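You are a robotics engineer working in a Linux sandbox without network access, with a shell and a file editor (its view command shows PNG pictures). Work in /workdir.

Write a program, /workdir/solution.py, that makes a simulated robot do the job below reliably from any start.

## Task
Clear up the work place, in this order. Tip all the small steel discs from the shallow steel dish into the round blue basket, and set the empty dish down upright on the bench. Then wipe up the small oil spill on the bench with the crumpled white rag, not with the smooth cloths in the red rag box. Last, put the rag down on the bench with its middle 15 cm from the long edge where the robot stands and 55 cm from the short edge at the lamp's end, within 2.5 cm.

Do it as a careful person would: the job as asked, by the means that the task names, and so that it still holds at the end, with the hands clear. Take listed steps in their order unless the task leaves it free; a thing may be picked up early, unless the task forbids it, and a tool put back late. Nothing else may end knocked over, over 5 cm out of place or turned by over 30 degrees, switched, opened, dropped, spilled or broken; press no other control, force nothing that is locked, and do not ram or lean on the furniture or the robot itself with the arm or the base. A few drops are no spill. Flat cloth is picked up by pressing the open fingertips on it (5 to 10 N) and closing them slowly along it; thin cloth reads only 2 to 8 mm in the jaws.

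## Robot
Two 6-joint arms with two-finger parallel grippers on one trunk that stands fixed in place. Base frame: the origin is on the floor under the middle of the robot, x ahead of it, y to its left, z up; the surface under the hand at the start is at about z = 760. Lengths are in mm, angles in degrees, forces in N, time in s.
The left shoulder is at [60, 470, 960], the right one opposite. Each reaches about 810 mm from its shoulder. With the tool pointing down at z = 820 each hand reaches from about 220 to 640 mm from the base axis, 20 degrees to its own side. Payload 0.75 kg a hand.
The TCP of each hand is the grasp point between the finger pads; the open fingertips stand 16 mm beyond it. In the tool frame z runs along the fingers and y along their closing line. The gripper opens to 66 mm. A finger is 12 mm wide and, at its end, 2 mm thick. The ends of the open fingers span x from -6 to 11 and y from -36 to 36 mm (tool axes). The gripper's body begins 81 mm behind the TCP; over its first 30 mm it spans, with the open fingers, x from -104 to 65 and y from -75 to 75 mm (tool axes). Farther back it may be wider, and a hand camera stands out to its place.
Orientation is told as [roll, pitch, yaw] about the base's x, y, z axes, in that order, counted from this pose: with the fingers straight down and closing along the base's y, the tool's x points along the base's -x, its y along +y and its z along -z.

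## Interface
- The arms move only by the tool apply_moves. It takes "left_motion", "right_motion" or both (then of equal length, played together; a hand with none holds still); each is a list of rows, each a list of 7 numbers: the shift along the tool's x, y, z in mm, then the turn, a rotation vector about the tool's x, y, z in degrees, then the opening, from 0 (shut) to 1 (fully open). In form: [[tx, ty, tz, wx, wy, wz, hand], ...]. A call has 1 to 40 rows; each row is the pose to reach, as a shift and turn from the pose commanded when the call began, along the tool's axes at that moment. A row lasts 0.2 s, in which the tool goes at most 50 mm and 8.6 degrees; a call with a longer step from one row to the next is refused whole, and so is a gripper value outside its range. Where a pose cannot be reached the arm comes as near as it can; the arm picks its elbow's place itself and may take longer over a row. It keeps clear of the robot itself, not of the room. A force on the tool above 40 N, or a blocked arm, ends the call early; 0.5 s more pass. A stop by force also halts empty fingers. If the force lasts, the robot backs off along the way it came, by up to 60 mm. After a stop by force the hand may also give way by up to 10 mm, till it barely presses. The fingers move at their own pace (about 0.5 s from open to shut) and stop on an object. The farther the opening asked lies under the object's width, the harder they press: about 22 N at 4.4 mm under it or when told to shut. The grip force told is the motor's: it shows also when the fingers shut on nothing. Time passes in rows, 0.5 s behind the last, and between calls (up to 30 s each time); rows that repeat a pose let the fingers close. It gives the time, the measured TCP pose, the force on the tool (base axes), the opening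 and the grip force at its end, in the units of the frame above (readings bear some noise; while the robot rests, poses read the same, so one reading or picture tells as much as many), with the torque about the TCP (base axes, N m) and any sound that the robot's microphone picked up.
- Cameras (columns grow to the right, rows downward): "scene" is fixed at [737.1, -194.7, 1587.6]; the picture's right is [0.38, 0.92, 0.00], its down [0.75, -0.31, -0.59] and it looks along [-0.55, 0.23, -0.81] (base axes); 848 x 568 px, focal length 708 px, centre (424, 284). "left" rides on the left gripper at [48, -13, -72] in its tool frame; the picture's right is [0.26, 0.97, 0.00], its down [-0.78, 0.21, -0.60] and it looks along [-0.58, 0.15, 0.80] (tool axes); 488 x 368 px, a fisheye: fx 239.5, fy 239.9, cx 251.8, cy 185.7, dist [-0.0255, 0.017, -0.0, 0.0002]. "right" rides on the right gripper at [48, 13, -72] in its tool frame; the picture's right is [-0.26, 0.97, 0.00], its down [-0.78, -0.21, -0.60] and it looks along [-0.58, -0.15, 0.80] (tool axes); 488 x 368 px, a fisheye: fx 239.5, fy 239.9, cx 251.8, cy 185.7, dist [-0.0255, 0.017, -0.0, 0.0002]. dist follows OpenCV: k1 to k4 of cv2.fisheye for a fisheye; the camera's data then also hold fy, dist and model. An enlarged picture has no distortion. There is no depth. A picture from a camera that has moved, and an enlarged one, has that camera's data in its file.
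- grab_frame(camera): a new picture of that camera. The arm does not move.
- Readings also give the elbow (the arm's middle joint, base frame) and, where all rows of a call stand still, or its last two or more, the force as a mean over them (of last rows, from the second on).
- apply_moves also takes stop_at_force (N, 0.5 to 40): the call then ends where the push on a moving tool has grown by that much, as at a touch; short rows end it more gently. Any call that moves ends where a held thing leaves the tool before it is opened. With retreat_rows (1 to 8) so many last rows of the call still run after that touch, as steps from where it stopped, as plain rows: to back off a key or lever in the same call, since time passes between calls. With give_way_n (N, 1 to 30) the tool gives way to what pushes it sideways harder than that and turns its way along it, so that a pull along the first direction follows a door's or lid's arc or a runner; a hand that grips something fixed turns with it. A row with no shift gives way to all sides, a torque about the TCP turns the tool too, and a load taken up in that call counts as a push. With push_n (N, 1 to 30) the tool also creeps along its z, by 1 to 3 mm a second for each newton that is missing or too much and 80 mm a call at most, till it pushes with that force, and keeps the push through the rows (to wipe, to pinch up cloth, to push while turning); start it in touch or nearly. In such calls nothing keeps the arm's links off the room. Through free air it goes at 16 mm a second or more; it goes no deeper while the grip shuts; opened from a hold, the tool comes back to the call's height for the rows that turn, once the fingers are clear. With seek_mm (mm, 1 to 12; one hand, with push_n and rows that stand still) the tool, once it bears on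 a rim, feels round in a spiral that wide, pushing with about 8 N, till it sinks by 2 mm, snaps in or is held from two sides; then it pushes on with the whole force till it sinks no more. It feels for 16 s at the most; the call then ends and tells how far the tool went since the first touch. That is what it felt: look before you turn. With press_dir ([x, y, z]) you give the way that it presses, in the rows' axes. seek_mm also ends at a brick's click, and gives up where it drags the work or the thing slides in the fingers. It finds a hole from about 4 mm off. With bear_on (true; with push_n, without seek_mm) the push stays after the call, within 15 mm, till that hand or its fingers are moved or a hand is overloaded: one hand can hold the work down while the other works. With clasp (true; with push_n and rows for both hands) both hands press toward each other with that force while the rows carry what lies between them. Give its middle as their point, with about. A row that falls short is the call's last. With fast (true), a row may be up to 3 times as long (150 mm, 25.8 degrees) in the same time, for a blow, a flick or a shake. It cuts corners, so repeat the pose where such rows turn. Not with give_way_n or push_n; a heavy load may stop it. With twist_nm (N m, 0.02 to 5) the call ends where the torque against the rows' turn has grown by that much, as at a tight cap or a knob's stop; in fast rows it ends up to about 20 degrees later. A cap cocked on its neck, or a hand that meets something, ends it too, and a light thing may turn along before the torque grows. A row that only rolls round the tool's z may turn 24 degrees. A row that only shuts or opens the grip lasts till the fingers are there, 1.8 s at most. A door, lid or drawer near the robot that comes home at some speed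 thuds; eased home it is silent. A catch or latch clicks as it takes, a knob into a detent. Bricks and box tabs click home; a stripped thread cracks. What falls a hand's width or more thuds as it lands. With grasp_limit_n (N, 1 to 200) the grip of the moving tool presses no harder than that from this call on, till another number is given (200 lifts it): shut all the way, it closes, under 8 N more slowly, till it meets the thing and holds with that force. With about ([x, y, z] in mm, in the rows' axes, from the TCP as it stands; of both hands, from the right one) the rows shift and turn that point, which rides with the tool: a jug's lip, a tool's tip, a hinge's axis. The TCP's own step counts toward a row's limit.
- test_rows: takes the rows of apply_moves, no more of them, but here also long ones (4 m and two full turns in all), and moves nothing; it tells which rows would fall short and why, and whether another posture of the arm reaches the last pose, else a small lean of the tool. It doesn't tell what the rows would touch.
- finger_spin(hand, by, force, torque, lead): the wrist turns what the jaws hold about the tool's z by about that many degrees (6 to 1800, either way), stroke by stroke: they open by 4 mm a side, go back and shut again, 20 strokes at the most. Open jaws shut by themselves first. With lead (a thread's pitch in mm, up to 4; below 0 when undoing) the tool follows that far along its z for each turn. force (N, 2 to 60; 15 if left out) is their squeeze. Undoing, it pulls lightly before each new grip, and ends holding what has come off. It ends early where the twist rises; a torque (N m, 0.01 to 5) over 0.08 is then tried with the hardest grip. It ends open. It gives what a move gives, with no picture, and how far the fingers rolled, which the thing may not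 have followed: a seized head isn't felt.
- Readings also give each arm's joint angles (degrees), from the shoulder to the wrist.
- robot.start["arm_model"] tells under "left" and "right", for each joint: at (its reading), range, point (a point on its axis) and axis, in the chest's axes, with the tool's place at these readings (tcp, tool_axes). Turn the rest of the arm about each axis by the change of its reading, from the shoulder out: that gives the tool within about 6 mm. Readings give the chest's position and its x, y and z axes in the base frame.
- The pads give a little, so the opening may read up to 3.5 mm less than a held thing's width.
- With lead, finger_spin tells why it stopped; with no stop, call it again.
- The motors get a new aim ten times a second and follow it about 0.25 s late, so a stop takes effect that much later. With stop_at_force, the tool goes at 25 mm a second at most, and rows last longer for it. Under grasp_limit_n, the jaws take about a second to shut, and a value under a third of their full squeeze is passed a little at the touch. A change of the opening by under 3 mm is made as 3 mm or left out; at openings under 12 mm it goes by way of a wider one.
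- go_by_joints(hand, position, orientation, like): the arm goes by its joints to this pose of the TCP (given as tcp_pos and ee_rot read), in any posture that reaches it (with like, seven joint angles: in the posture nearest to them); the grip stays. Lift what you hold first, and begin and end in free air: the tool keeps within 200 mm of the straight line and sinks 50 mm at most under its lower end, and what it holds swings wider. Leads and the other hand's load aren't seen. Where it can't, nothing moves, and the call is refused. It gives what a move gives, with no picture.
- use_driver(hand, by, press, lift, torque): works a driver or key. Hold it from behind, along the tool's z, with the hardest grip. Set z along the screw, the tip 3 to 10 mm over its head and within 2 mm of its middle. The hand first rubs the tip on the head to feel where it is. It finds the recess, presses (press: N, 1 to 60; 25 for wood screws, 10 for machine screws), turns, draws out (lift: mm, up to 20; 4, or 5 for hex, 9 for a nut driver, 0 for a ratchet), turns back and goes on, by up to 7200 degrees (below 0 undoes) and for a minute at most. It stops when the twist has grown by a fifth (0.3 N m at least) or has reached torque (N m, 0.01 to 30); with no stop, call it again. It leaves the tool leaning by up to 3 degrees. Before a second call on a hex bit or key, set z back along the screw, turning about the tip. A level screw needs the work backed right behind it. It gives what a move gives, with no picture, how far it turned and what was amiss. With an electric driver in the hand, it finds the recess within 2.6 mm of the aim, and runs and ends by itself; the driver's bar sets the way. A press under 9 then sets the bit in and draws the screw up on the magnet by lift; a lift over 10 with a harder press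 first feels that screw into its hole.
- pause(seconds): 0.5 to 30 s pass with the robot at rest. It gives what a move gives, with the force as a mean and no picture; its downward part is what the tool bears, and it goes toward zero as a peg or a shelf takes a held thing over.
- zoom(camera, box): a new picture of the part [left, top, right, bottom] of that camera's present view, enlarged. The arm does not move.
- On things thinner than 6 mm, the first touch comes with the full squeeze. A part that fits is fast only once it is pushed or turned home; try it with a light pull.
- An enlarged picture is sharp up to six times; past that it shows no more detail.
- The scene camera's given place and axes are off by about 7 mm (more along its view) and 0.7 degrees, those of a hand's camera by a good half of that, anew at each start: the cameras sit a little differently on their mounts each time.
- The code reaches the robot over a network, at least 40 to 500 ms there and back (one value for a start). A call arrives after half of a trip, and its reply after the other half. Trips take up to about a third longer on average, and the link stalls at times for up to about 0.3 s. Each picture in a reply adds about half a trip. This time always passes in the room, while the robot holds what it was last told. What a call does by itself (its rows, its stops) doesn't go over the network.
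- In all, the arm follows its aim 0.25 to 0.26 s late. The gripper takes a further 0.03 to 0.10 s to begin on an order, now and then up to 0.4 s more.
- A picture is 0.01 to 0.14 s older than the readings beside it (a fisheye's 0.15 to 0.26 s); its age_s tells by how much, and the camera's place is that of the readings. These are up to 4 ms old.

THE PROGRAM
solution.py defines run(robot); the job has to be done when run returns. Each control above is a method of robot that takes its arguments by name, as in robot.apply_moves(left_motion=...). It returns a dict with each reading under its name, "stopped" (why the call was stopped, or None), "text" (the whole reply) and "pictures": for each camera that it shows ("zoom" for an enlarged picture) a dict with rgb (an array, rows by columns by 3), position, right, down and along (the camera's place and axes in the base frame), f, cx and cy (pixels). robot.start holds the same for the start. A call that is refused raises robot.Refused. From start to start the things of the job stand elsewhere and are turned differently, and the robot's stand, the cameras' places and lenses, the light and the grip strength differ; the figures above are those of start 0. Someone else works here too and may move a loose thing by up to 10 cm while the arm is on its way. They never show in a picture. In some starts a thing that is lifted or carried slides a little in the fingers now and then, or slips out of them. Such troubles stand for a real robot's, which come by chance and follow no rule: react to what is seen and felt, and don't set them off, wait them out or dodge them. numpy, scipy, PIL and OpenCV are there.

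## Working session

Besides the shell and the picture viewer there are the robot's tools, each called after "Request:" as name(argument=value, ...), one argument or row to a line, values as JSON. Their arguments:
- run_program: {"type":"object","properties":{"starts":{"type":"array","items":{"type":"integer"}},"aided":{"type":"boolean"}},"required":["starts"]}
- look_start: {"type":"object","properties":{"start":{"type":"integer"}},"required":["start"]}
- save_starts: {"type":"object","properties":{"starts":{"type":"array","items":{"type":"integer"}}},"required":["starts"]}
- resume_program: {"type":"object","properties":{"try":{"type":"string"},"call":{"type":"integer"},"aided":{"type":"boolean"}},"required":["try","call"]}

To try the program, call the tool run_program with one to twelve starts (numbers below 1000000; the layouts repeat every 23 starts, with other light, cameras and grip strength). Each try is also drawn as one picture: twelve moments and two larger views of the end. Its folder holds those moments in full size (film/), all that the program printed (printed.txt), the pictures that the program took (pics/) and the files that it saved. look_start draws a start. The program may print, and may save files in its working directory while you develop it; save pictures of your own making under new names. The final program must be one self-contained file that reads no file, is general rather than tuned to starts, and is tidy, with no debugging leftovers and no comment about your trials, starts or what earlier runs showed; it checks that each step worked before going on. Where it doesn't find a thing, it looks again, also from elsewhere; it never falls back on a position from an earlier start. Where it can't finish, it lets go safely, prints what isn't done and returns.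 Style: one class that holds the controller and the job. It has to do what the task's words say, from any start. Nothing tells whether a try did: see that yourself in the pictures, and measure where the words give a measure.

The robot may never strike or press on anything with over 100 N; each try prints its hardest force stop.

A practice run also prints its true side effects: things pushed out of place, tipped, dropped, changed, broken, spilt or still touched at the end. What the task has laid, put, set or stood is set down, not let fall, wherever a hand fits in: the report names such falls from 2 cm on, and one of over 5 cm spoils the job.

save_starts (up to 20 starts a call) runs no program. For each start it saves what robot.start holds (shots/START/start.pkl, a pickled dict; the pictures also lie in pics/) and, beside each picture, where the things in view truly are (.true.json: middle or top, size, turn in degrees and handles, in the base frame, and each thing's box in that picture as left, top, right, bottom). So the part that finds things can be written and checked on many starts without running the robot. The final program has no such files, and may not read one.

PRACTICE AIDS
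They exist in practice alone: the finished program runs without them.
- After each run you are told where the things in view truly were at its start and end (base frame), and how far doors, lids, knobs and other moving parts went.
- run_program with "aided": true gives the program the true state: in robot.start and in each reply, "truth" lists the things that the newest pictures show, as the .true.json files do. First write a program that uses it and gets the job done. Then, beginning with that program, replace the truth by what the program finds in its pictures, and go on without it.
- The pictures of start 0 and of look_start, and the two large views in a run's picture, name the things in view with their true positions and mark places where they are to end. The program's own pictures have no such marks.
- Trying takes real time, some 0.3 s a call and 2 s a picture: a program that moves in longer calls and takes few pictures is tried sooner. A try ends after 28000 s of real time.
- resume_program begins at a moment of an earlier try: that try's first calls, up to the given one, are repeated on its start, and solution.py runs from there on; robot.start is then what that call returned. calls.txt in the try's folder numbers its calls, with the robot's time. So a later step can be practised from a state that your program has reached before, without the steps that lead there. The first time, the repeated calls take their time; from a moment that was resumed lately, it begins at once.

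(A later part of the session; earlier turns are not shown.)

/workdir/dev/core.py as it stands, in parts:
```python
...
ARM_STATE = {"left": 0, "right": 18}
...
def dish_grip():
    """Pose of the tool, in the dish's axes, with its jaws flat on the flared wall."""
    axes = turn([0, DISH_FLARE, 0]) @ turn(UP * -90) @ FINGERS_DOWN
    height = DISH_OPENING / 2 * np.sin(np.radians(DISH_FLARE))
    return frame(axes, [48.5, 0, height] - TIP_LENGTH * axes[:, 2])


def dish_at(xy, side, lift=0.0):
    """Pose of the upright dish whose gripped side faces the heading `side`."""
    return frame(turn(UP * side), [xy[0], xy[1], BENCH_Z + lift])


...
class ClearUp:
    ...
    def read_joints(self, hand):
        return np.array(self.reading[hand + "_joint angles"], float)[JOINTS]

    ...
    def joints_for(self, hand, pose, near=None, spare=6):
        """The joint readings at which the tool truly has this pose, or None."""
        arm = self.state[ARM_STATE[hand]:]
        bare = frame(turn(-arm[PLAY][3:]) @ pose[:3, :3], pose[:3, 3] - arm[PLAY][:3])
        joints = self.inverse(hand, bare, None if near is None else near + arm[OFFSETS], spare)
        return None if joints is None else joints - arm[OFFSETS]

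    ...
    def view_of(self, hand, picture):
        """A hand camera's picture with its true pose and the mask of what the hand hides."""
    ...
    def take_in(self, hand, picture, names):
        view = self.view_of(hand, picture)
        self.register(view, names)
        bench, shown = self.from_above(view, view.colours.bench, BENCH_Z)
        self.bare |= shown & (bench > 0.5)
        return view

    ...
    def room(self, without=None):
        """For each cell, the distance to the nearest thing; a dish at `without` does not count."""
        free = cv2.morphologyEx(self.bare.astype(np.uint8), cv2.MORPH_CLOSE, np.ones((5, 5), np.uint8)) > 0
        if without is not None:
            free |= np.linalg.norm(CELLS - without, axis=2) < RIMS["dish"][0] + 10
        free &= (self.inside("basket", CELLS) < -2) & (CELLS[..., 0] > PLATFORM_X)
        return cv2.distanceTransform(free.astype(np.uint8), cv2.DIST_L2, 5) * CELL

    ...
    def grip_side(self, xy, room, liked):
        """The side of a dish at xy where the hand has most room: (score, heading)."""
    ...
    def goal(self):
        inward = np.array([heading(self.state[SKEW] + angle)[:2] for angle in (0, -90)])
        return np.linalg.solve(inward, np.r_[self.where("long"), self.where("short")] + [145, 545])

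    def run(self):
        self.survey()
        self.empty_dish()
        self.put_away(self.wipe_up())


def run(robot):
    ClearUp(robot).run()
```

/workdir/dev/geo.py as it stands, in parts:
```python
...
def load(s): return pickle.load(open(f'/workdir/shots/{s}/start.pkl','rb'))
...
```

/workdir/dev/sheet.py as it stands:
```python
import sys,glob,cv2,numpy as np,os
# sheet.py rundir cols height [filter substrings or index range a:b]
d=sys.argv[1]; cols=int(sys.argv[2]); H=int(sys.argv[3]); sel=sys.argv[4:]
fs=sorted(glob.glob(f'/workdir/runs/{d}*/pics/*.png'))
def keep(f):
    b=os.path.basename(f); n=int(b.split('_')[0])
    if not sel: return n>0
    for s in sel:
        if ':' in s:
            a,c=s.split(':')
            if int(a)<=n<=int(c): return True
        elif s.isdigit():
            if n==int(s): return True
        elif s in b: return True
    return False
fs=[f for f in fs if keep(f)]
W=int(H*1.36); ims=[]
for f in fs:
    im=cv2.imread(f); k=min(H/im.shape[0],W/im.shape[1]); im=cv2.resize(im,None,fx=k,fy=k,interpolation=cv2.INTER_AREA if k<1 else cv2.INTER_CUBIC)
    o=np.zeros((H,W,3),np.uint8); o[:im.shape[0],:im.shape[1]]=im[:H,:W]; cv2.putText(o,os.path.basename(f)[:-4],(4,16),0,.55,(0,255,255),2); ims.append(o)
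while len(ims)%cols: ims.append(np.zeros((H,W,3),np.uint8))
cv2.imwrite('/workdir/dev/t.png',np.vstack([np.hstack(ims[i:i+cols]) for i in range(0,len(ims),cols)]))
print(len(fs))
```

Request:
run_program(
  starts=[0,12,19],
  aided=true,
)

```text
start 0: the program ran to its end; ended at 57 s after 32 calls; force stops 0; side effects: sample dish is still touched; picture: runs/008_start0/film.png
truly, at the start (base frame, mm): steel sample dish middle [278.0, 94.0, 772.0], turned 168.0 degrees; blue basket middle [445.0, 40.0, 793.0], turned -90.0 degrees; sample disc middle [266.0, 96.0, 765.0], turned -95.0 degrees; sample disc middle [282.0, 82.0, 765.0], turned -95.0 degrees; sample disc middle [286.0, 103.0, 765.0], turned -130.0 degrees; sample disc middle [246.0, 101.0, 765.0], turned -157.0 degrees; sample disc middle [253.0, 73.0, 765.0], turned 175.0 degrees; sample disc middle [279.0, 61.0, 765.0], turned -146.0 degrees; sample disc middle [304.0, 74.0, 765.0], turned -143.0 degrees; sample disc middle [310.0, 102.0, 765.0], turned 174.0 degrees; sample disc middle [292.0, 124.0, 765.0], turned 174.0 degrees; sample disc middle [263.0, 123.0, 765.0], turned -72.0 degrees; white rag middle [313.0, -197.0, 768.0], its own corners [[227.0, -219.0, 760.0], [348.0, -282.0, 760.0], [387.0, -169.0, 764.0], [282.0, -105.0, 760.0]], 76% lying open; dimmer dial middle [557.0, 136.0, 797.0], turned to 0.0 degrees (shut 0.0, open 270.0); lamp dimmer middle [582.0, 244.0, 794.0], turned -5.0 degrees; passed disc middle [450.0, -310.0, 770.0], turned -61.0 degrees
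truly, at the end (base frame, mm): steel sample dish middle [417.0, 433.0, 885.0], turned -109.0 degrees; blue basket middle [445.0, 40.0, 793.0], turned -90.0 degrees; sample disc middle [483.0, 51.0, 768.0], turned 148.0 degrees; sample disc middle [475.0, 64.0, 767.0], turned -92.0 degrees; sample disc middle [458.0, 54.0, 766.0], turned 15.0 degrees; sample disc middle [479.0, 31.0, 766.0], turned -148.0 degrees; sample disc middle [461.0, 22.0, 765.0], turned 160.0 degrees; sample disc middle [464.0, 44.0, 769.0], turned -158.0 degrees; sample disc middle [448.0, 69.0, 766.0], turned -123.0 degrees; sample disc middle [444.0, 70.0, 767.0], turned 90.0 degrees; sample disc middle [462.0, 62.0, 769.0], turned -166.0 degrees; sample disc middle [465.0, 44.0, 765.0], turned -83.0 degrees; white rag middle [313.0, -197.0, 768.0], its own corners [[227.0, -219.0, 760.0], [348.0, -282.0, 760.0], [387.0, -169.0, 764.0], [282.0, -105.0, 760.0]], 76% lying open; lamp lead middle [572.0, 511.0, 764.0]; steel disc middle [316.0, -377.0, 764.0], turned -14.0 degrees; steel disc middle [320.0, -369.0, 761.0], turned -67.0 degrees
truly, parts that move: dimmer dial turns from 0 (shut) to 270 (open) degrees: 0 at the start, 0 to 0 on the way, 0 at the end
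69.1 965.2] read [318.9, 163.3, 962.7] F [ 12. -12.  -1.] w 66.0 0.1  
   pic#13 left saw ['dish', 'long'] basket [434.3  39.9] dish [268.2  93.3] goal [335.9 279.2] skew 0.1
#14  14.8 travel<grasp_dish        l true [303.4 159.2 891.1] read [312.0, 158.3, 890.7] F [ 12. -10.  -4.] w 66.0 0.1  
#15  16.6 grasp_dish<empty_dish    l true [305.9 158.7 824.6] read [315.7, 160.3, 824.5] F [ 4. -1.  5.] w 44.0 0.1  
   pic#17 left saw ['dish', 'long'] basket [433.4  40.1] dish [267.6  93.6] goal [335.6 272.6] skew 0.0
#18  19.7 nudge<grasp_dish         l true [291.2 145.2 788. ] read [302.5, 142.8, 787.0] F [-7.  8.  6.] w 44.0 0.0  
#19  21.5 press<grasp_dish         l true [291.5 144.6 786. ] read [302.8, 142.3, 785.0] F [-7.  9. 10.] w 44.0 0.1  
#20  24.2 set_jaws<grasp_dish      l true [292.1 143.  784.9] read [303.5, 140.8, 783.9] F [-5.  4.  4.] w 3.3 22.6  
#21  27.2 empty_dish<run           l true [287.3 148.4 883.3] read [296.9, 143.4, 882.8] F [ -1.   1. -10.] w 3.3 22.0  
   pic#23 left saw ['long'] basket [433.4  40.2] dish [267.5  93.6] goal [335.5 272.3] skew 0.0
#24  33.5 empty_dish<run           l true [331.4  23.4 891.9] read [332.4, 13.1, 893.9] F [-6. 16. -0.] w 3.3 22.2  
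#25  37.9 empty_dish<run           l true [395.   65.9 927. ] read [405.7, 61.7, 925.0] F [-16.   8.   1.] w 3.3 21.1  
   pic#27 left saw [] basket [433.4  40.2] dish [267.5  93.6] goal [335.5 272.3] skew 0.0
#28  44.9 empty_dish<run           l true [447.   99.5 942.5] read [456.3, 93.3, 941.1] F [-18.   6.   6.] w 3.3 22.2  heard: thud, thud
   pic#30 left saw [] basket [433.4  40.2] dish [267.5  93.6] goal [335.5 272.3] skew 0.0
#31  52.0 empty_dish<run           l true [333.1  19.  901.3] read [334.1, 8.9, 905.1] F [1. 1. 3.] w 3.3 21.9  
#32  56.5 empty_dish<run           l true [362.6 463.5 895.2] read [371.0, 469.0, 898.7] F [-8. -3. -3.] w 3.3 22.1  
Traceback (most recent call last):
  File "solution.py", line 881, in run
    try: job.run()
         ~~~~~~~^^
  File "solution.py", line 844, in run
    self.empty_dish()
    ~~~~~~~~~~~~~~~^^
  File "solution.py", line 748, in empty_dish
    self.move("left", [dish_at(spot, side, 6) @ grip], step=12)
    ~~~~~~~~~^^^^^^^^^^^^^^^^^^^^^^^^^^^^^^^^^^^^^^^^^^^^^^^^^^
  File "solution.py", line 623, in move
    aims = self.aims_along(hand, poses, step, step_turn)
  File "solution.py", line 617, in aims_along
    raise RuntimeError(f"the {hand} arm cannot reach that far")
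RuntimeError: the left arm cannot reach that far

start 12: the program ran to its end; ended at 91 s after 60 calls; force stops 0; side effects: none; picture: runs/008_start12/film.png
truly, at the start (base frame, mm): steel sample dish middle [388.0, 129.0, 772.0], turned 178.0 degrees; blue basket middle [545.0, 40.0, 793.0], turned -90.0 degrees; sample disc middle [376.0, 129.0, 765.0], turned -85.0 degrees; sample disc middle [394.0, 118.0, 765.0], turned -85.0 degrees; sample disc middle [394.0, 139.0, 765.0], turned -120.0 degrees; sample disc middle [355.0, 130.0, 765.0], turned -147.0 degrees; sample disc middle [367.0, 104.0, 765.0], turned -175.0 degrees; sample disc middle [394.0, 97.0, 765.0], turned -136.0 degrees; sample disc middle [417.0, 114.0, 765.0], turned -133.0 degrees; sample disc middle [418.0, 142.0, 765.0], turned -176.0 degrees; sample disc middle [396.0, 161.0, 765.0], turned -176.0 degrees; sample disc middle [368.0, 155.0, 765.0], turned -62.0 degrees; green bench top top [735.0, -650.0, 760.0], turned -90.0 degrees; white rag middle [413.0, -197.0, 768.0], its own corners [[327.0, -219.0, 760.0], [449.0, -282.0, 760.0], [487.0, -168.0, 764.0], [382.0, -105.0, 760.0]], 76% lying open; dimmer dial middle [657.0, 136.0, 797.0], turned to 0.0 degrees (shut 0.0, open 270.0)
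truly, at the end (base frame, mm): steel sample dish middle [522.0, 434.0, 772.0], turned -118.0 degrees; blue basket middle [545.0, 40.0, 793.0], turned -91.0 degrees; sample disc middle [574.0, 74.0, 771.0], turned -96.0 degrees; sample disc middle [560.0, 83.0, 771.0], turned -45.0 degrees; sample disc middle [538.0, 72.0, 765.0], turned -158.0 degrees; sample disc middle [573.0, 29.0, 765.0], turned 11.0 degrees; sample disc middle [560.0, 58.0, 766.0], turned 67.0 degrees; sample disc middle [557.0, 65.0, 765.0], turned -14.0 degrees; sample disc middle [555.0, 59.0, 770.0], turned -57.0 degrees; sample disc middle [578.0, 51.0, 766.0], turned 64.0 degrees; sample disc middle [556.0, 60.0, 768.0], turned 164.0 degrees; green bench top top [735.0, -650.0, 760.0], turned -90.0 degrees; white rag middle [413.0, -197.0, 768.0], its own corners [[327.0, -219.0, 760.0], [449.0, -282.0, 760.0], [487.0, -168.0, 764.0], [382.0, -105.0, 760.0]], 76% lying open; steel disc middle [403.0, -384.0, 761.0], turned -59.0 degrees; steel disc middle [417.0, -377.0, 764.0], turned -14.0 degrees; steel disc middle [420.0, -369.0, 761.0], turned -67.0 degrees
truly, parts that move: dimmer dial turns from 0 (shut) to 270 (open) degrees: 0 at the start, 0 to 0 on the way, 0 at the end
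1.1 921. ] read [445.0, 476.2, 923.3] F [-0. -2. -9.] w 44.0 0.0  
#38  69.0 set_jaws<empty_dish      l true [437.4 471.4 923.2] read [445.3, 476.5, 925.5] F [-2. -1. -8.] w 66.0 0.0  
#39  70.3 travel<look_down_on      l true [419.5 441.5 925.2] read [429.4, 443.6, 926.3] F [-13.   1.  -2.] w 66.0 0.1  
   pic#41 left saw ['dish'] basket [532.2  38.3] dish [512.2 431. ] goal [436.5 268.2] skew -0.0
#42  73.6 travel<look_down_on      l true [449.7 115.1 952. ] read [458.6, 111.1, 951.4] F [-16.  15.  -6.] w 66.0 0.0  
   pic#44 left saw ['basket', 'long'] basket [532.8  37.4] dish [512.9 430.7] goal [437.2 267.4] skew -0.1
#45  76.8 travel<park              l true [ 301.9  327.4 1043.7] read [311.1, 326.3, 1046.1] F [11. -7.  4.] w 66.0 0.0  
#46  78.8 travel<wipe_up           r true [ 440.9 -103.1  943.2] read [444.0, -117.5, 941.7] F [-21. -21.  -7.] w 66.0 0.0  
   pic#48 right saw ['basket', 'long'] basket [536.   41.1] dish [513.3 434.1] goal [438.7 270.2] skew 0.4
#49  81.5 travel<wipe_up           r true [ 422.  -129.5  930.9] read [422.1, -141.7, 934.8] F [17. 15.  3.] w 66.0 0.1  
   pic#51 right saw ['long'] basket [536.2  41.1] dish [513.4 434.2] goal [438.7 270.2] skew 0.4
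spill [388. -47.] 2192.0 rag [ 403.9 -187.5] 15236.0 0.7123893805309734 0.19174041297935107
#52  85.0 travel<look_down_on      r true [ 319.5 -257.9  949.9] read [319.7, -269.7, 951.6] F [13. 10.  2.] w 66.0 0.2  
   pic#54 right saw ['basket', 'long'] basket [538.3  42.4] dish [514.1 435.7] goal [439.2 271.1] skew 0.8
#55  87.3 travel<look_down_on      r true [ 324.3 -269.2  950.1] read [321.7, -284.2, 946.4] F [12. 10.  0.] w 66.0 0.1  
   pic#57 right saw ['basket', 'long'] basket [538.5  42.5] dish [514.2 435.9] goal [439.4 271.2] skew 0.9
#58  89.6 travel<look_down_on      r true [ 329.2 -277.2  950.8] read [326.0, -291.7, 946.1] F [10.  9. -1.] w 66.0 0.0  
   pic#60 right saw ['basket', 'long'] basket [538.7  42.6] dish [514.3 436. ] goal [439.5 271.3] skew 0.9
Traceback (most recent call last):
  File "solution.py", line 881, in run
    try: job.run()
         ~~~~~~~^^
  File "solution.py", line 845, in run
    self.put_away(self.wipe_up())
                  ~~~~~~~~~~~~^^
  File "solution.py", line 819, in wipe_up
    self.pinch_rag("right", self.find_rag("right", rag.centre))
                            ~~~~~~~~~~~~~^^^^^^^^^^^^^^^^^^^^^
  File "solution.py", line 764, in find_rag
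    raise RuntimeError("the rag was not found")
RuntimeError: the rag was not found

start 19: the program ran to its end; ended at 100 s after 63 calls; force stops 0; side effects: none; picture: runs/008_start19/film.png
truly, at the start (base frame, mm): steel sample dish middle [297.0, 133.0, 772.0], turned -2.0 degrees; blue basket middle [495.0, 90.0, 793.0], turned -90.0 degrees; sample disc middle [309.0, 133.0, 765.0], turned 95.0 degrees; sample disc middle [291.0, 144.0, 765.0], turned 95.0 degrees; sample disc middle [291.0, 123.0, 765.0], turned 60.0 degrees; sample disc middle [330.0, 132.0, 765.0], turned 32.0 degrees; sample disc middle [318.0, 158.0, 765.0], turned 5.0 degrees; sample disc middle [291.0, 165.0, 765.0], turned 44.0 degrees; sample disc middle [268.0, 148.0, 765.0], turned 47.0 degrees; sample disc middle [267.0, 120.0, 765.0], turned 4.0 degrees; sample disc middle [289.0, 101.0, 765.0], turned 4.0 degrees; sample disc middle [316.0, 107.0, 765.0], turned 118.0 degrees; white rag middle [363.0, -147.0, 768.0], its own corners [[277.0, -169.0, 760.0], [399.0, -232.0, 760.0], [437.0, -118.0, 764.0], [332.0, -55.0, 760.0]], 76% lying open; steel disc middle [370.0, -319.0, 761.0], turned -67.0 degrees; passed disc middle [501.0, -260.0, 770.0], turned -61.0 degrees; steel disc middle [396.0, -314.0, 761.0], turned -9.0 degrees
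truly, at the end (base frame, mm): steel sample dish middle [477.0, 482.0, 772.0], turned 86.0 degrees; blue basket middle [495.0, 90.0, 793.0], turned -90.0 degrees; sample disc middle [502.0, 121.0, 765.0], turned 123.0 degrees; sample disc middle [509.0, 109.0, 766.0], turned 178.0 degrees; sample disc middle [518.0, 129.0, 771.0], turned 148.0 degrees; sample disc middle [495.0, 123.0, 766.0], turned -45.0 degrees; sample disc middle [524.0, 108.0, 767.0], turned 150.0 degrees; sample disc middle [526.0, 88.0, 767.0], turned 4.0 degrees; sample disc middle [528.0, 81.0, 765.0], turned -38.0 degrees; sample disc middle [513.0, 88.0, 767.0], turned -67.0 degrees; sample disc middle [497.0, 99.0, 767.0], turned -174.0 degrees; green bench top top [685.0, -600.0, 760.0], turned -90.0 degrees; white rag middle [363.0, -147.0, 768.0], its own corners [[277.0, -169.0, 760.0], [399.0, -232.0, 760.0], [437.0, -118.0, 764.0], [332.0, -55.0, 760.0]], 76% lying open; steel disc middle [367.0, -327.0, 764.0], turned -14.0 degrees; steel disc middle [353.0, -334.0, 761.0], turned -59.0 degrees; steel disc middle [370.0, -319.0, 761.0], turned -67.0 degrees
truly, parts that move: dimmer dial turns from 0 (shut) to 270 (open) degrees: 0 at the start, 0 to 0 on the way, 0 at the end
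0.7, 930.0] F [ -1.  -1. -10.] w 44.0 0.0  
#41  77.5 set_jaws<empty_dish      l true [398.7 515.7 930.2] read [398.1, 520.7, 930.9] F [-2. -0.  1.] w 65.7 0.0  
#42  78.9 travel<look_down_on      l true [376.3 475.3 925.5] read [376.4, 480.3, 926.3] F [-14.  -0.  -3.] w 65.7 0.1  
   pic#44 left saw ['dish', 'long'] basket [487.6  83.8] dish [477.  475.1] goal [393.9 311.9] skew -0.9
#45  82.2 travel<look_down_on      l true [405.  161.1 953.8] read [409.0, 166.7, 953.3] F [-14.  13.  -5.] w 65.7 0.1  
   pic#47 left saw ['basket', 'dish', 'long'] basket [487.6  84.3] dish [476.8 474.7] goal [393.6 312. ] skew -0.9
#48  85.5 travel<park              l true [ 303.2  327.3 1043.7] read [304.8, 332.6, 1044.6] F [ 9. -7.  4.] w 65.7 0.0  
#49  87.2 travel<wipe_up           r true [ 392.2 -104.1  943. ] read [390.1, -107.3, 942.5] F [-15. -16.  -5.] w 66.0 0.1  
   pic#51 right saw ['basket', 'long'] basket [488.2  83.9] dish [476.9 474.5] goal [394.  311.1] skew -0.8
#52  90.2 travel<wipe_up           r true [ 374.1 -129.7  934.2] read [376.3, -129.9, 937.0] F [14. 12.  1.] w 66.0 0.2  
   pic#54 right saw ['long'] basket [488.6  84.2] dish [476.8 474.8] goal [394.1 311.4] skew -0.7
spill [336.   -3.5] 2212.0 rag [ 354.1 -152.1] 17680.0 0.7468879668049793 0.14246196403872757
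#55  93.7 travel<look_down_on      r true [ 279.8 -232.7  951.7] read [277.7, -232.6, 951.1] F [11.  9.  2.] w 66.0 0.1  
   pic#57 right saw ['basket', 'long'] basket [491.1  86. ] dish [476.4 476.7] goal [394.9 312.2] skew -0.3
#58  96.3 travel<look_down_on      r true [ 281.9 -234.4  951.5] read [278.1, -238.1, 947.3] F [11. 10.  2.] w 66.0 0.1  
   pic#60 right saw ['basket', 'long'] basket [491.2  86.1] dish [476.4 476.7] goal [395.1 312.1] skew -0.3
#61  98.8 travel<look_down_on      r true [ 284.7 -237.7  951.2] read [280.5, -241.2, 945.5] F [10. 11.  2.] w 66.0 0.0  
   pic#63 right saw ['basket', 'long'] basket [491.4  86.2] dish [476.4 476.8] goal [395.1 312.1] skew -0.2
Traceback (most recent call last):
  File "solution.py", line 881, in run
    try: job.run()
         ~~~~~~~^^
  File "solution.py", line 845, in run
    self.put_away(self.wipe_up())
                  ~~~~~~~~~~~~^^
  File "solution.py", line 819, in wipe_up
    self.pinch_rag("right", self.find_rag("right", rag.centre))
                            ~~~~~~~~~~~~~^^^^^^^^^^^^^^^^^^^^^
  File "solution.py", line 764, in find_rag
    raise RuntimeError("the rag was not found")
RuntimeError: the rag was not found
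```

```bash
cd /workdir; python3 dev/sheet.py 008_start12 4 360 33:90; cp dev/t.png dev/h.png; python3 dev/sheet.py 008_start19 4 360 15:90; cat runs/008_start19/printed.txt | cut -c1-170 | sed -n 12,42p
```

```text
9
13
#14  16.9 travel<grasp_dish        l true [326.4 194.7 892.4] read [329.9, 199.4, 893.2] F [13. -9. -2.] w 66.0 0.0  
#15  18.8 grasp_dish<empty_dish    l true [328.7 194.6 824.7] read [332.4, 199.1, 825.6] F [ 4. -3.  6.] w 44.0 0.0  
   pic#17 left saw ['long'] basket [487.2  84.9] dish [291.2 130.3] goal [392.8 311.1] skew -0.7
#18  21.2 grasp_dish<empty_dish    l true [325.9 196.2 822.9] read [331.6, 199.4, 823.7] F [-3.  1.  5.] w 44.0 0.1  
   pic#20 left saw ['dish', 'long'] basket [487.4  83.9] dish [291.6 130.3] goal [394.  311.7] skew -1.0
#21  24.7 nudge<grasp_dish         l true [318.4 179.7 790.6] read [323.7, 184.0, 790.0] F [-4.  4.  6.] w 44.0 0.1  
#22  26.6 press<grasp_dish         l true [318.3 179.4 785.7] read [323.6, 183.7, 785.1] F [-5.  4.  8.] w 44.0 0.0  
#23  28.6 set_jaws<grasp_dish      l true [317.9 179.2 784.1] read [323.2, 183.5, 783.5] F [-7.  4.  5.] w 1.9 32.7  
#24  31.7 empty_dish<run           l true [312.2 183.4 883.1] read [317.3, 187.9, 882.4] F [ -2.   1. -11.] w 1.9 32.7  
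   pic#26 left saw ['long'] basket [487.4  83.9] dish [291.6 130.2] goal [393.9 311.5] skew -1.0
#27  39.0 empty_dish<run           l true [391.   49.5 889.6] read [398.7, 54.8, 889.9] F [-10.  18.  -2.] w 1.9 33.6  
#28  44.5 empty_dish<run           l true [445.7 101.5 927.1] read [451.8, 107.8, 926.7] F [-19.   8.   0.] w 1.9 33.1  
   pic#30 left saw [] basket [487.4  83.9] dish [291.6 130.2] goal [393.9 311.5] skew -1.0
#31  51.5 empty_dish<run           l true [490.6 144.8 942.9] read [494.8, 151.0, 943.6] F [-23.   5.   6.] w 1.9 33.2  heard: thud, thud, thud
   pic#33 left saw [] basket [487.4  83.9] dish [291.6 130.2] goal [393.9 311.5] skew -1.0
#34  58.8 empty_dish<run           l true [391.1  48.2 895.8] read [397.6, 53.0, 897.3] F [-11.  19.  -0.] w 1.9 32.7  
#35  63.4 empty_dish<run           l true [420.9 502.5 895.8] read [420.7, 507.7, 896.5] F [-12.  -4.  -1.] w 1.9 33.3  
#36  66.1 empty_dish<run           l true [425.9 504.3 791.2] read [426.1, 509.3, 792.0] F [3. 2. 4.] w 1.9 33.1  
#37  67.9 press<empty_dish         l true [426.2 504.3 789.6] read [426.4, 509.3, 790.4] F [-1.  1.  6.] w 1.9 32.8  
#38  71.0 set_jaws<empty_dish      l true [426.1 504.1 789.7] read [426.3, 509.1, 790.5] F [ 0. -1.  1.] w 44.0 0.1  
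#39  73.1 nudge<empty_dish         l true [402.4 516.  845.1] read [402.2, 520.8, 845.8] F [12.  3. -7.] w 44.0 0.1  
#40  74.6 nudge<empty_dish         l true [399.  515.7 929.3] read [398.4, 520.7, 930.0] F [ -1.  -1. -10.] w 44.0 0.0  
#41  77.5 set_jaws<empty_dish      l true [398.7 515.7 930.2] read [398.1, 520.7, 930.9] F [-2. -0.  1.] w 65.7 0.0  
#42  78.9 travel<look_down_on      l true [376.3 475.3 925.5] read [376.4, 480.3, 926.3] F [-14.  -0.  -3.] w 65.7 0.1  
   pic#44 left saw ['dish', 'long'] basket [487.6  83.8] dish [477.  475.1] goal [393.9 311.9] skew -0.9
#45  82.2 travel<look_down_on      l true [405.  161.1 953.8] read [409.0, 166.7, 953.3] F [-14.  13.  -5.] w 65.7 0.1  
   pic#47 left saw ['basket', 'dish', 'long'] basket [487.6  84.3] dish [476.8 474.7] goal [393.6 312. ] skew -0.9
#48  85.5 travel<park              l true [ 303.2  327.3 1043.7] read [304.8, 332.6, 1044.6] F [ 9. -7.  4.] w 65.7 0.0  
#49  87.2 travel<wipe_up           r true [ 392.2 -104.1  943. ] read [390.1, -107.3, 942.5] F [-15. -16.  -5.] w 66.0 0.1  
   pic#51 right saw ['basket', 'long'] basket [488.2  83.9] dish [476.9 474.5] goal [394.  311.1] skew -0.8
#52  90.2 travel<wipe_up           r true [ 374.1 -129.7  934.2] read [376.3, -129.9, 937.0] F [14. 12.  1.] w 66.0 0.2  
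```

View /workdir/dev/h.png

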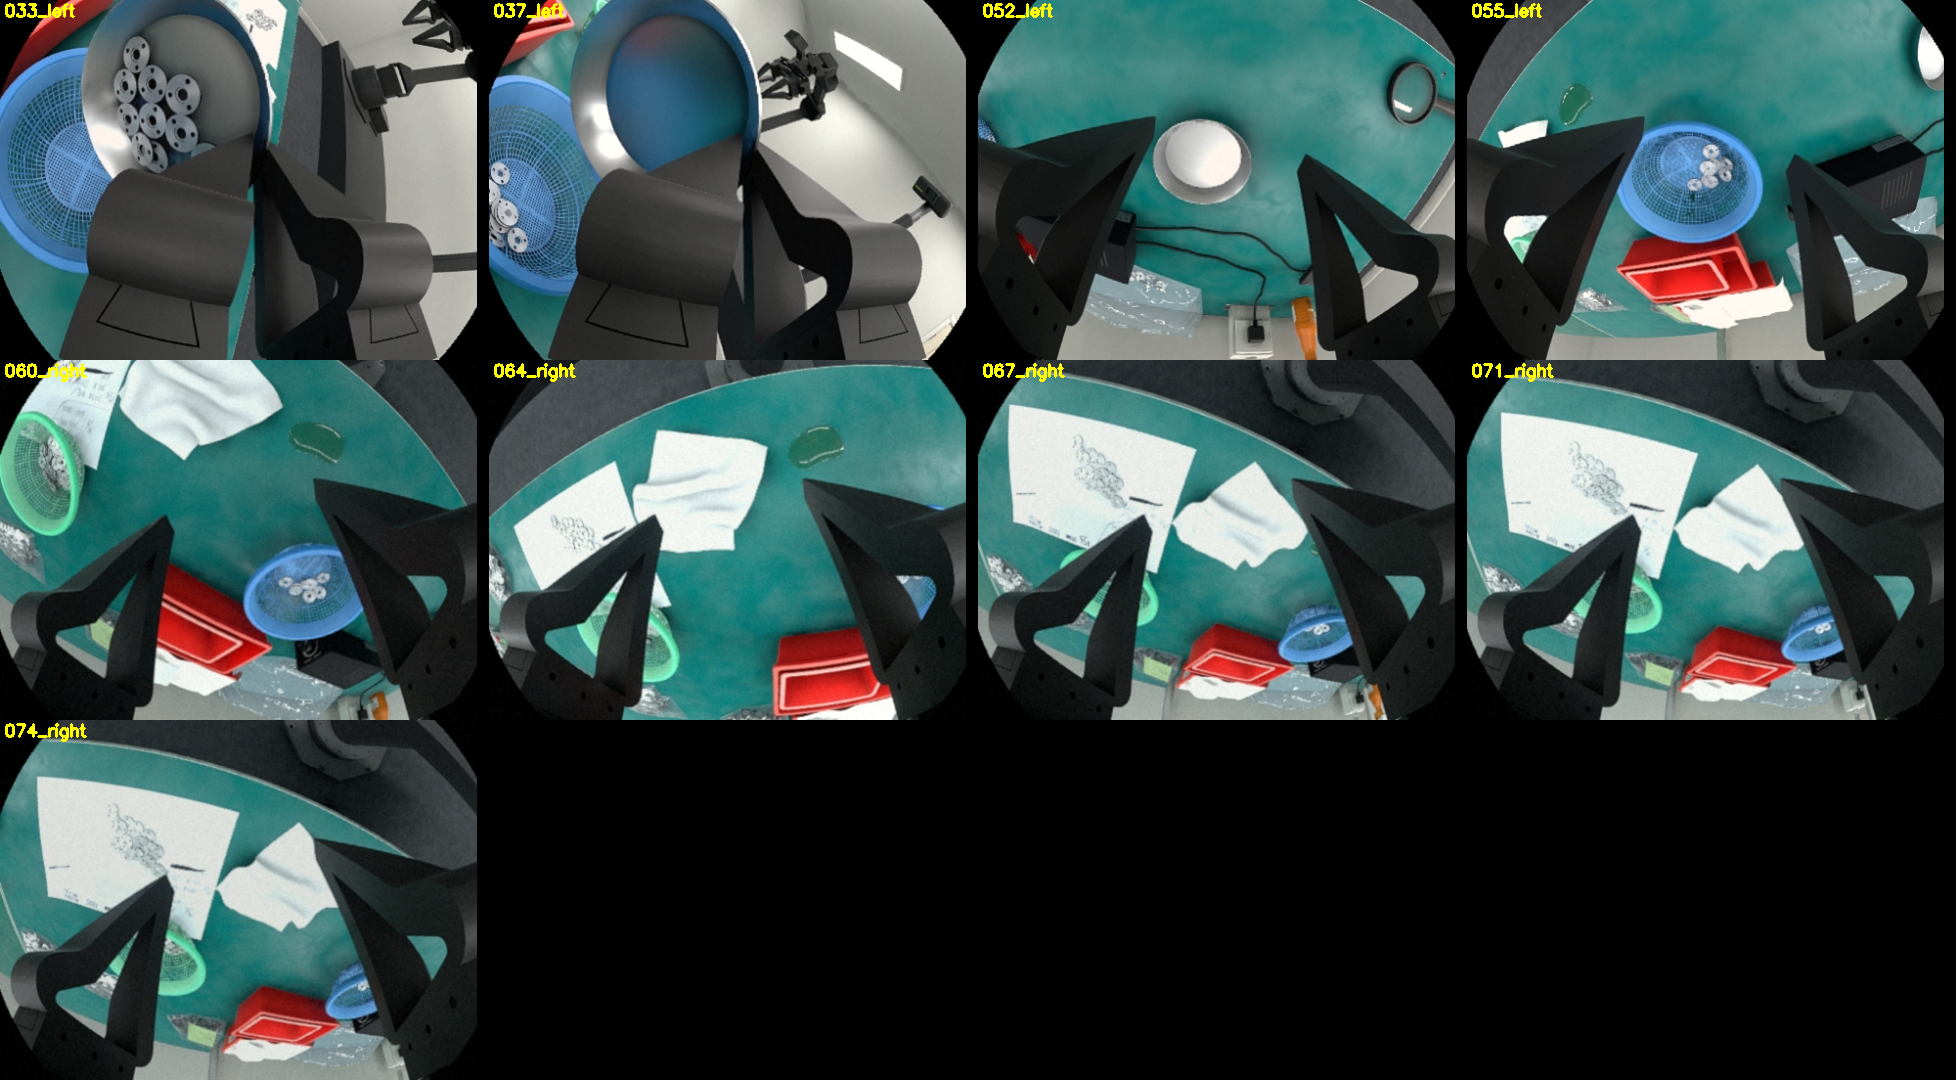

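View /workdir/dev/t.png

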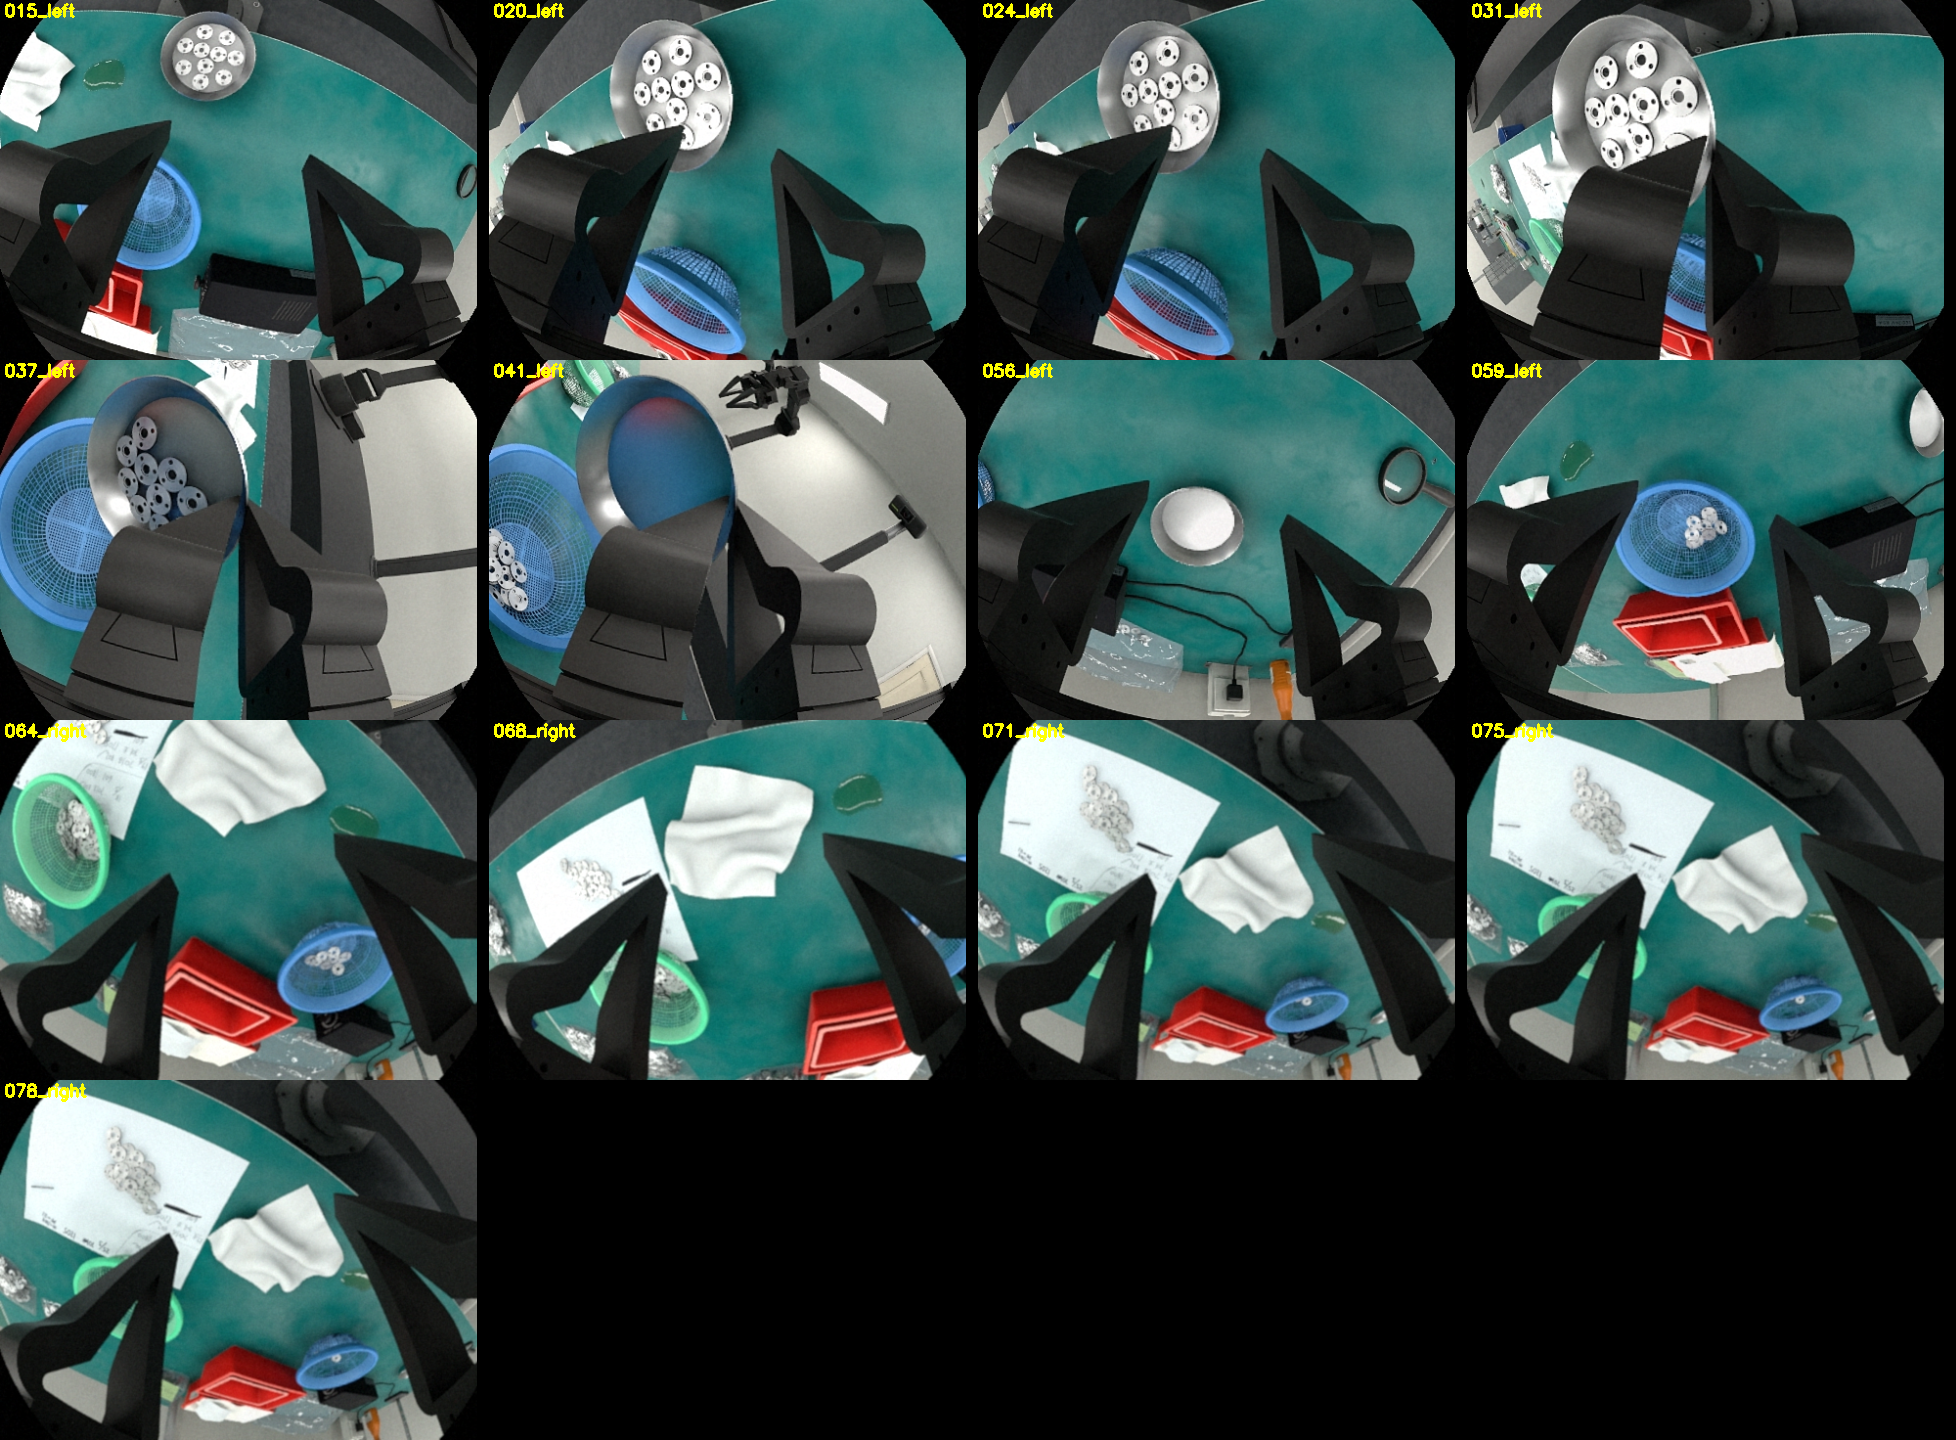

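```bash
cd /workdir/dev; cat > replay.py <<'E'
import pickle,glob,numpy as np,core
from core import *
np.set_printoptions(precision=1,suppress=True,linewidth=200)
def log(run): return pickle.load(open(glob.glob(f'/workdir/runs/{run}/log.pkl')[0],'rb'))
class End(Exception): pass
class Replay:
    Refused=KeyError
    def __init__(s,L): s.L=L; s.start=L[0]; s.i=0
    def __getattr__(s,n):
        def f(**a):
            s.i+=1
            if s.i>=len(s.L) or s.L[s.i]['call']!=n: raise End(f'{s.i} {n}')
            return s.L[s.i]
        return f
def views(run,names=("basket","dish","long","short")):
    """Re-run the filter over the logged pictures; yields (index, job, view, truth)."""
    L=log(run); j=ClearUp(Replay(L))
    for h in ARM_STATE: yield 0,j,j.take_in(h,L[0]['pictures'][h],('basket','dish','long')),L[0].get('truth')
    for i,r in enumerate(L[1:],1):
        if 'left_tcp_pos' in r:
            j.reading=r
            for h in ARM_STATE: j.opening[h]=1 if r[h+'_width']>64 else r[h+'_width']/66
        if r['call']=='grab_frame' and r['args']['camera']!='scene':
            h=r['args']['camera']; held=h=='left' and j.opening[h]<.2
            yield i,j,j.take_in(h,r['pictures'][h],[n for n in names if not(held and n=='dish')]),r.get('truth')
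        if r['call']=='zoom' and r['args']['camera']!='scene': yield i,j,j.view_of(r['args']['camera'],r['pictures']['zoom']),r.get('truth')
E
python3 - <<'E'
from replay import *
L=log('008_start0'); j=ClearUp(Replay(L))
try: j.run()
except Exception as e: print(repr(e))
print(j.read_joints('left'))
spot=j.goal()+[80,165]; side=j.grip_side(spot,j.room(),150)[1]; print(spot,side)
near=j.read_joints('left')
for up in(115,60,6): print(j.joints_for('left',dish_at(spot,side,up)@dish_grip()),j.joints_for('left',dish_at(spot,side,up)@dish_grip(),near))
E
```

```text
RuntimeError('the left arm cannot reach that far')
[ -8.7 -11.4 140.2  27.4  31.5  34.8]
[415.5 437.3] 150
[ -9.1 -11.4 139.7  28.4  31.4  33.6] [ -9.1 -11.4 139.7  28.4  31.4  33.7]
[ -9.1  -1.8 143.8  42.5  20.1  17.6] [ -9.1  -1.8 143.8  42.5  20.1  17.6]
[ -9.1  10.1 145.5  75.   12.6 -16.8] [ -9.1  10.1 145.5  75.1  12.6 -16.8]
```

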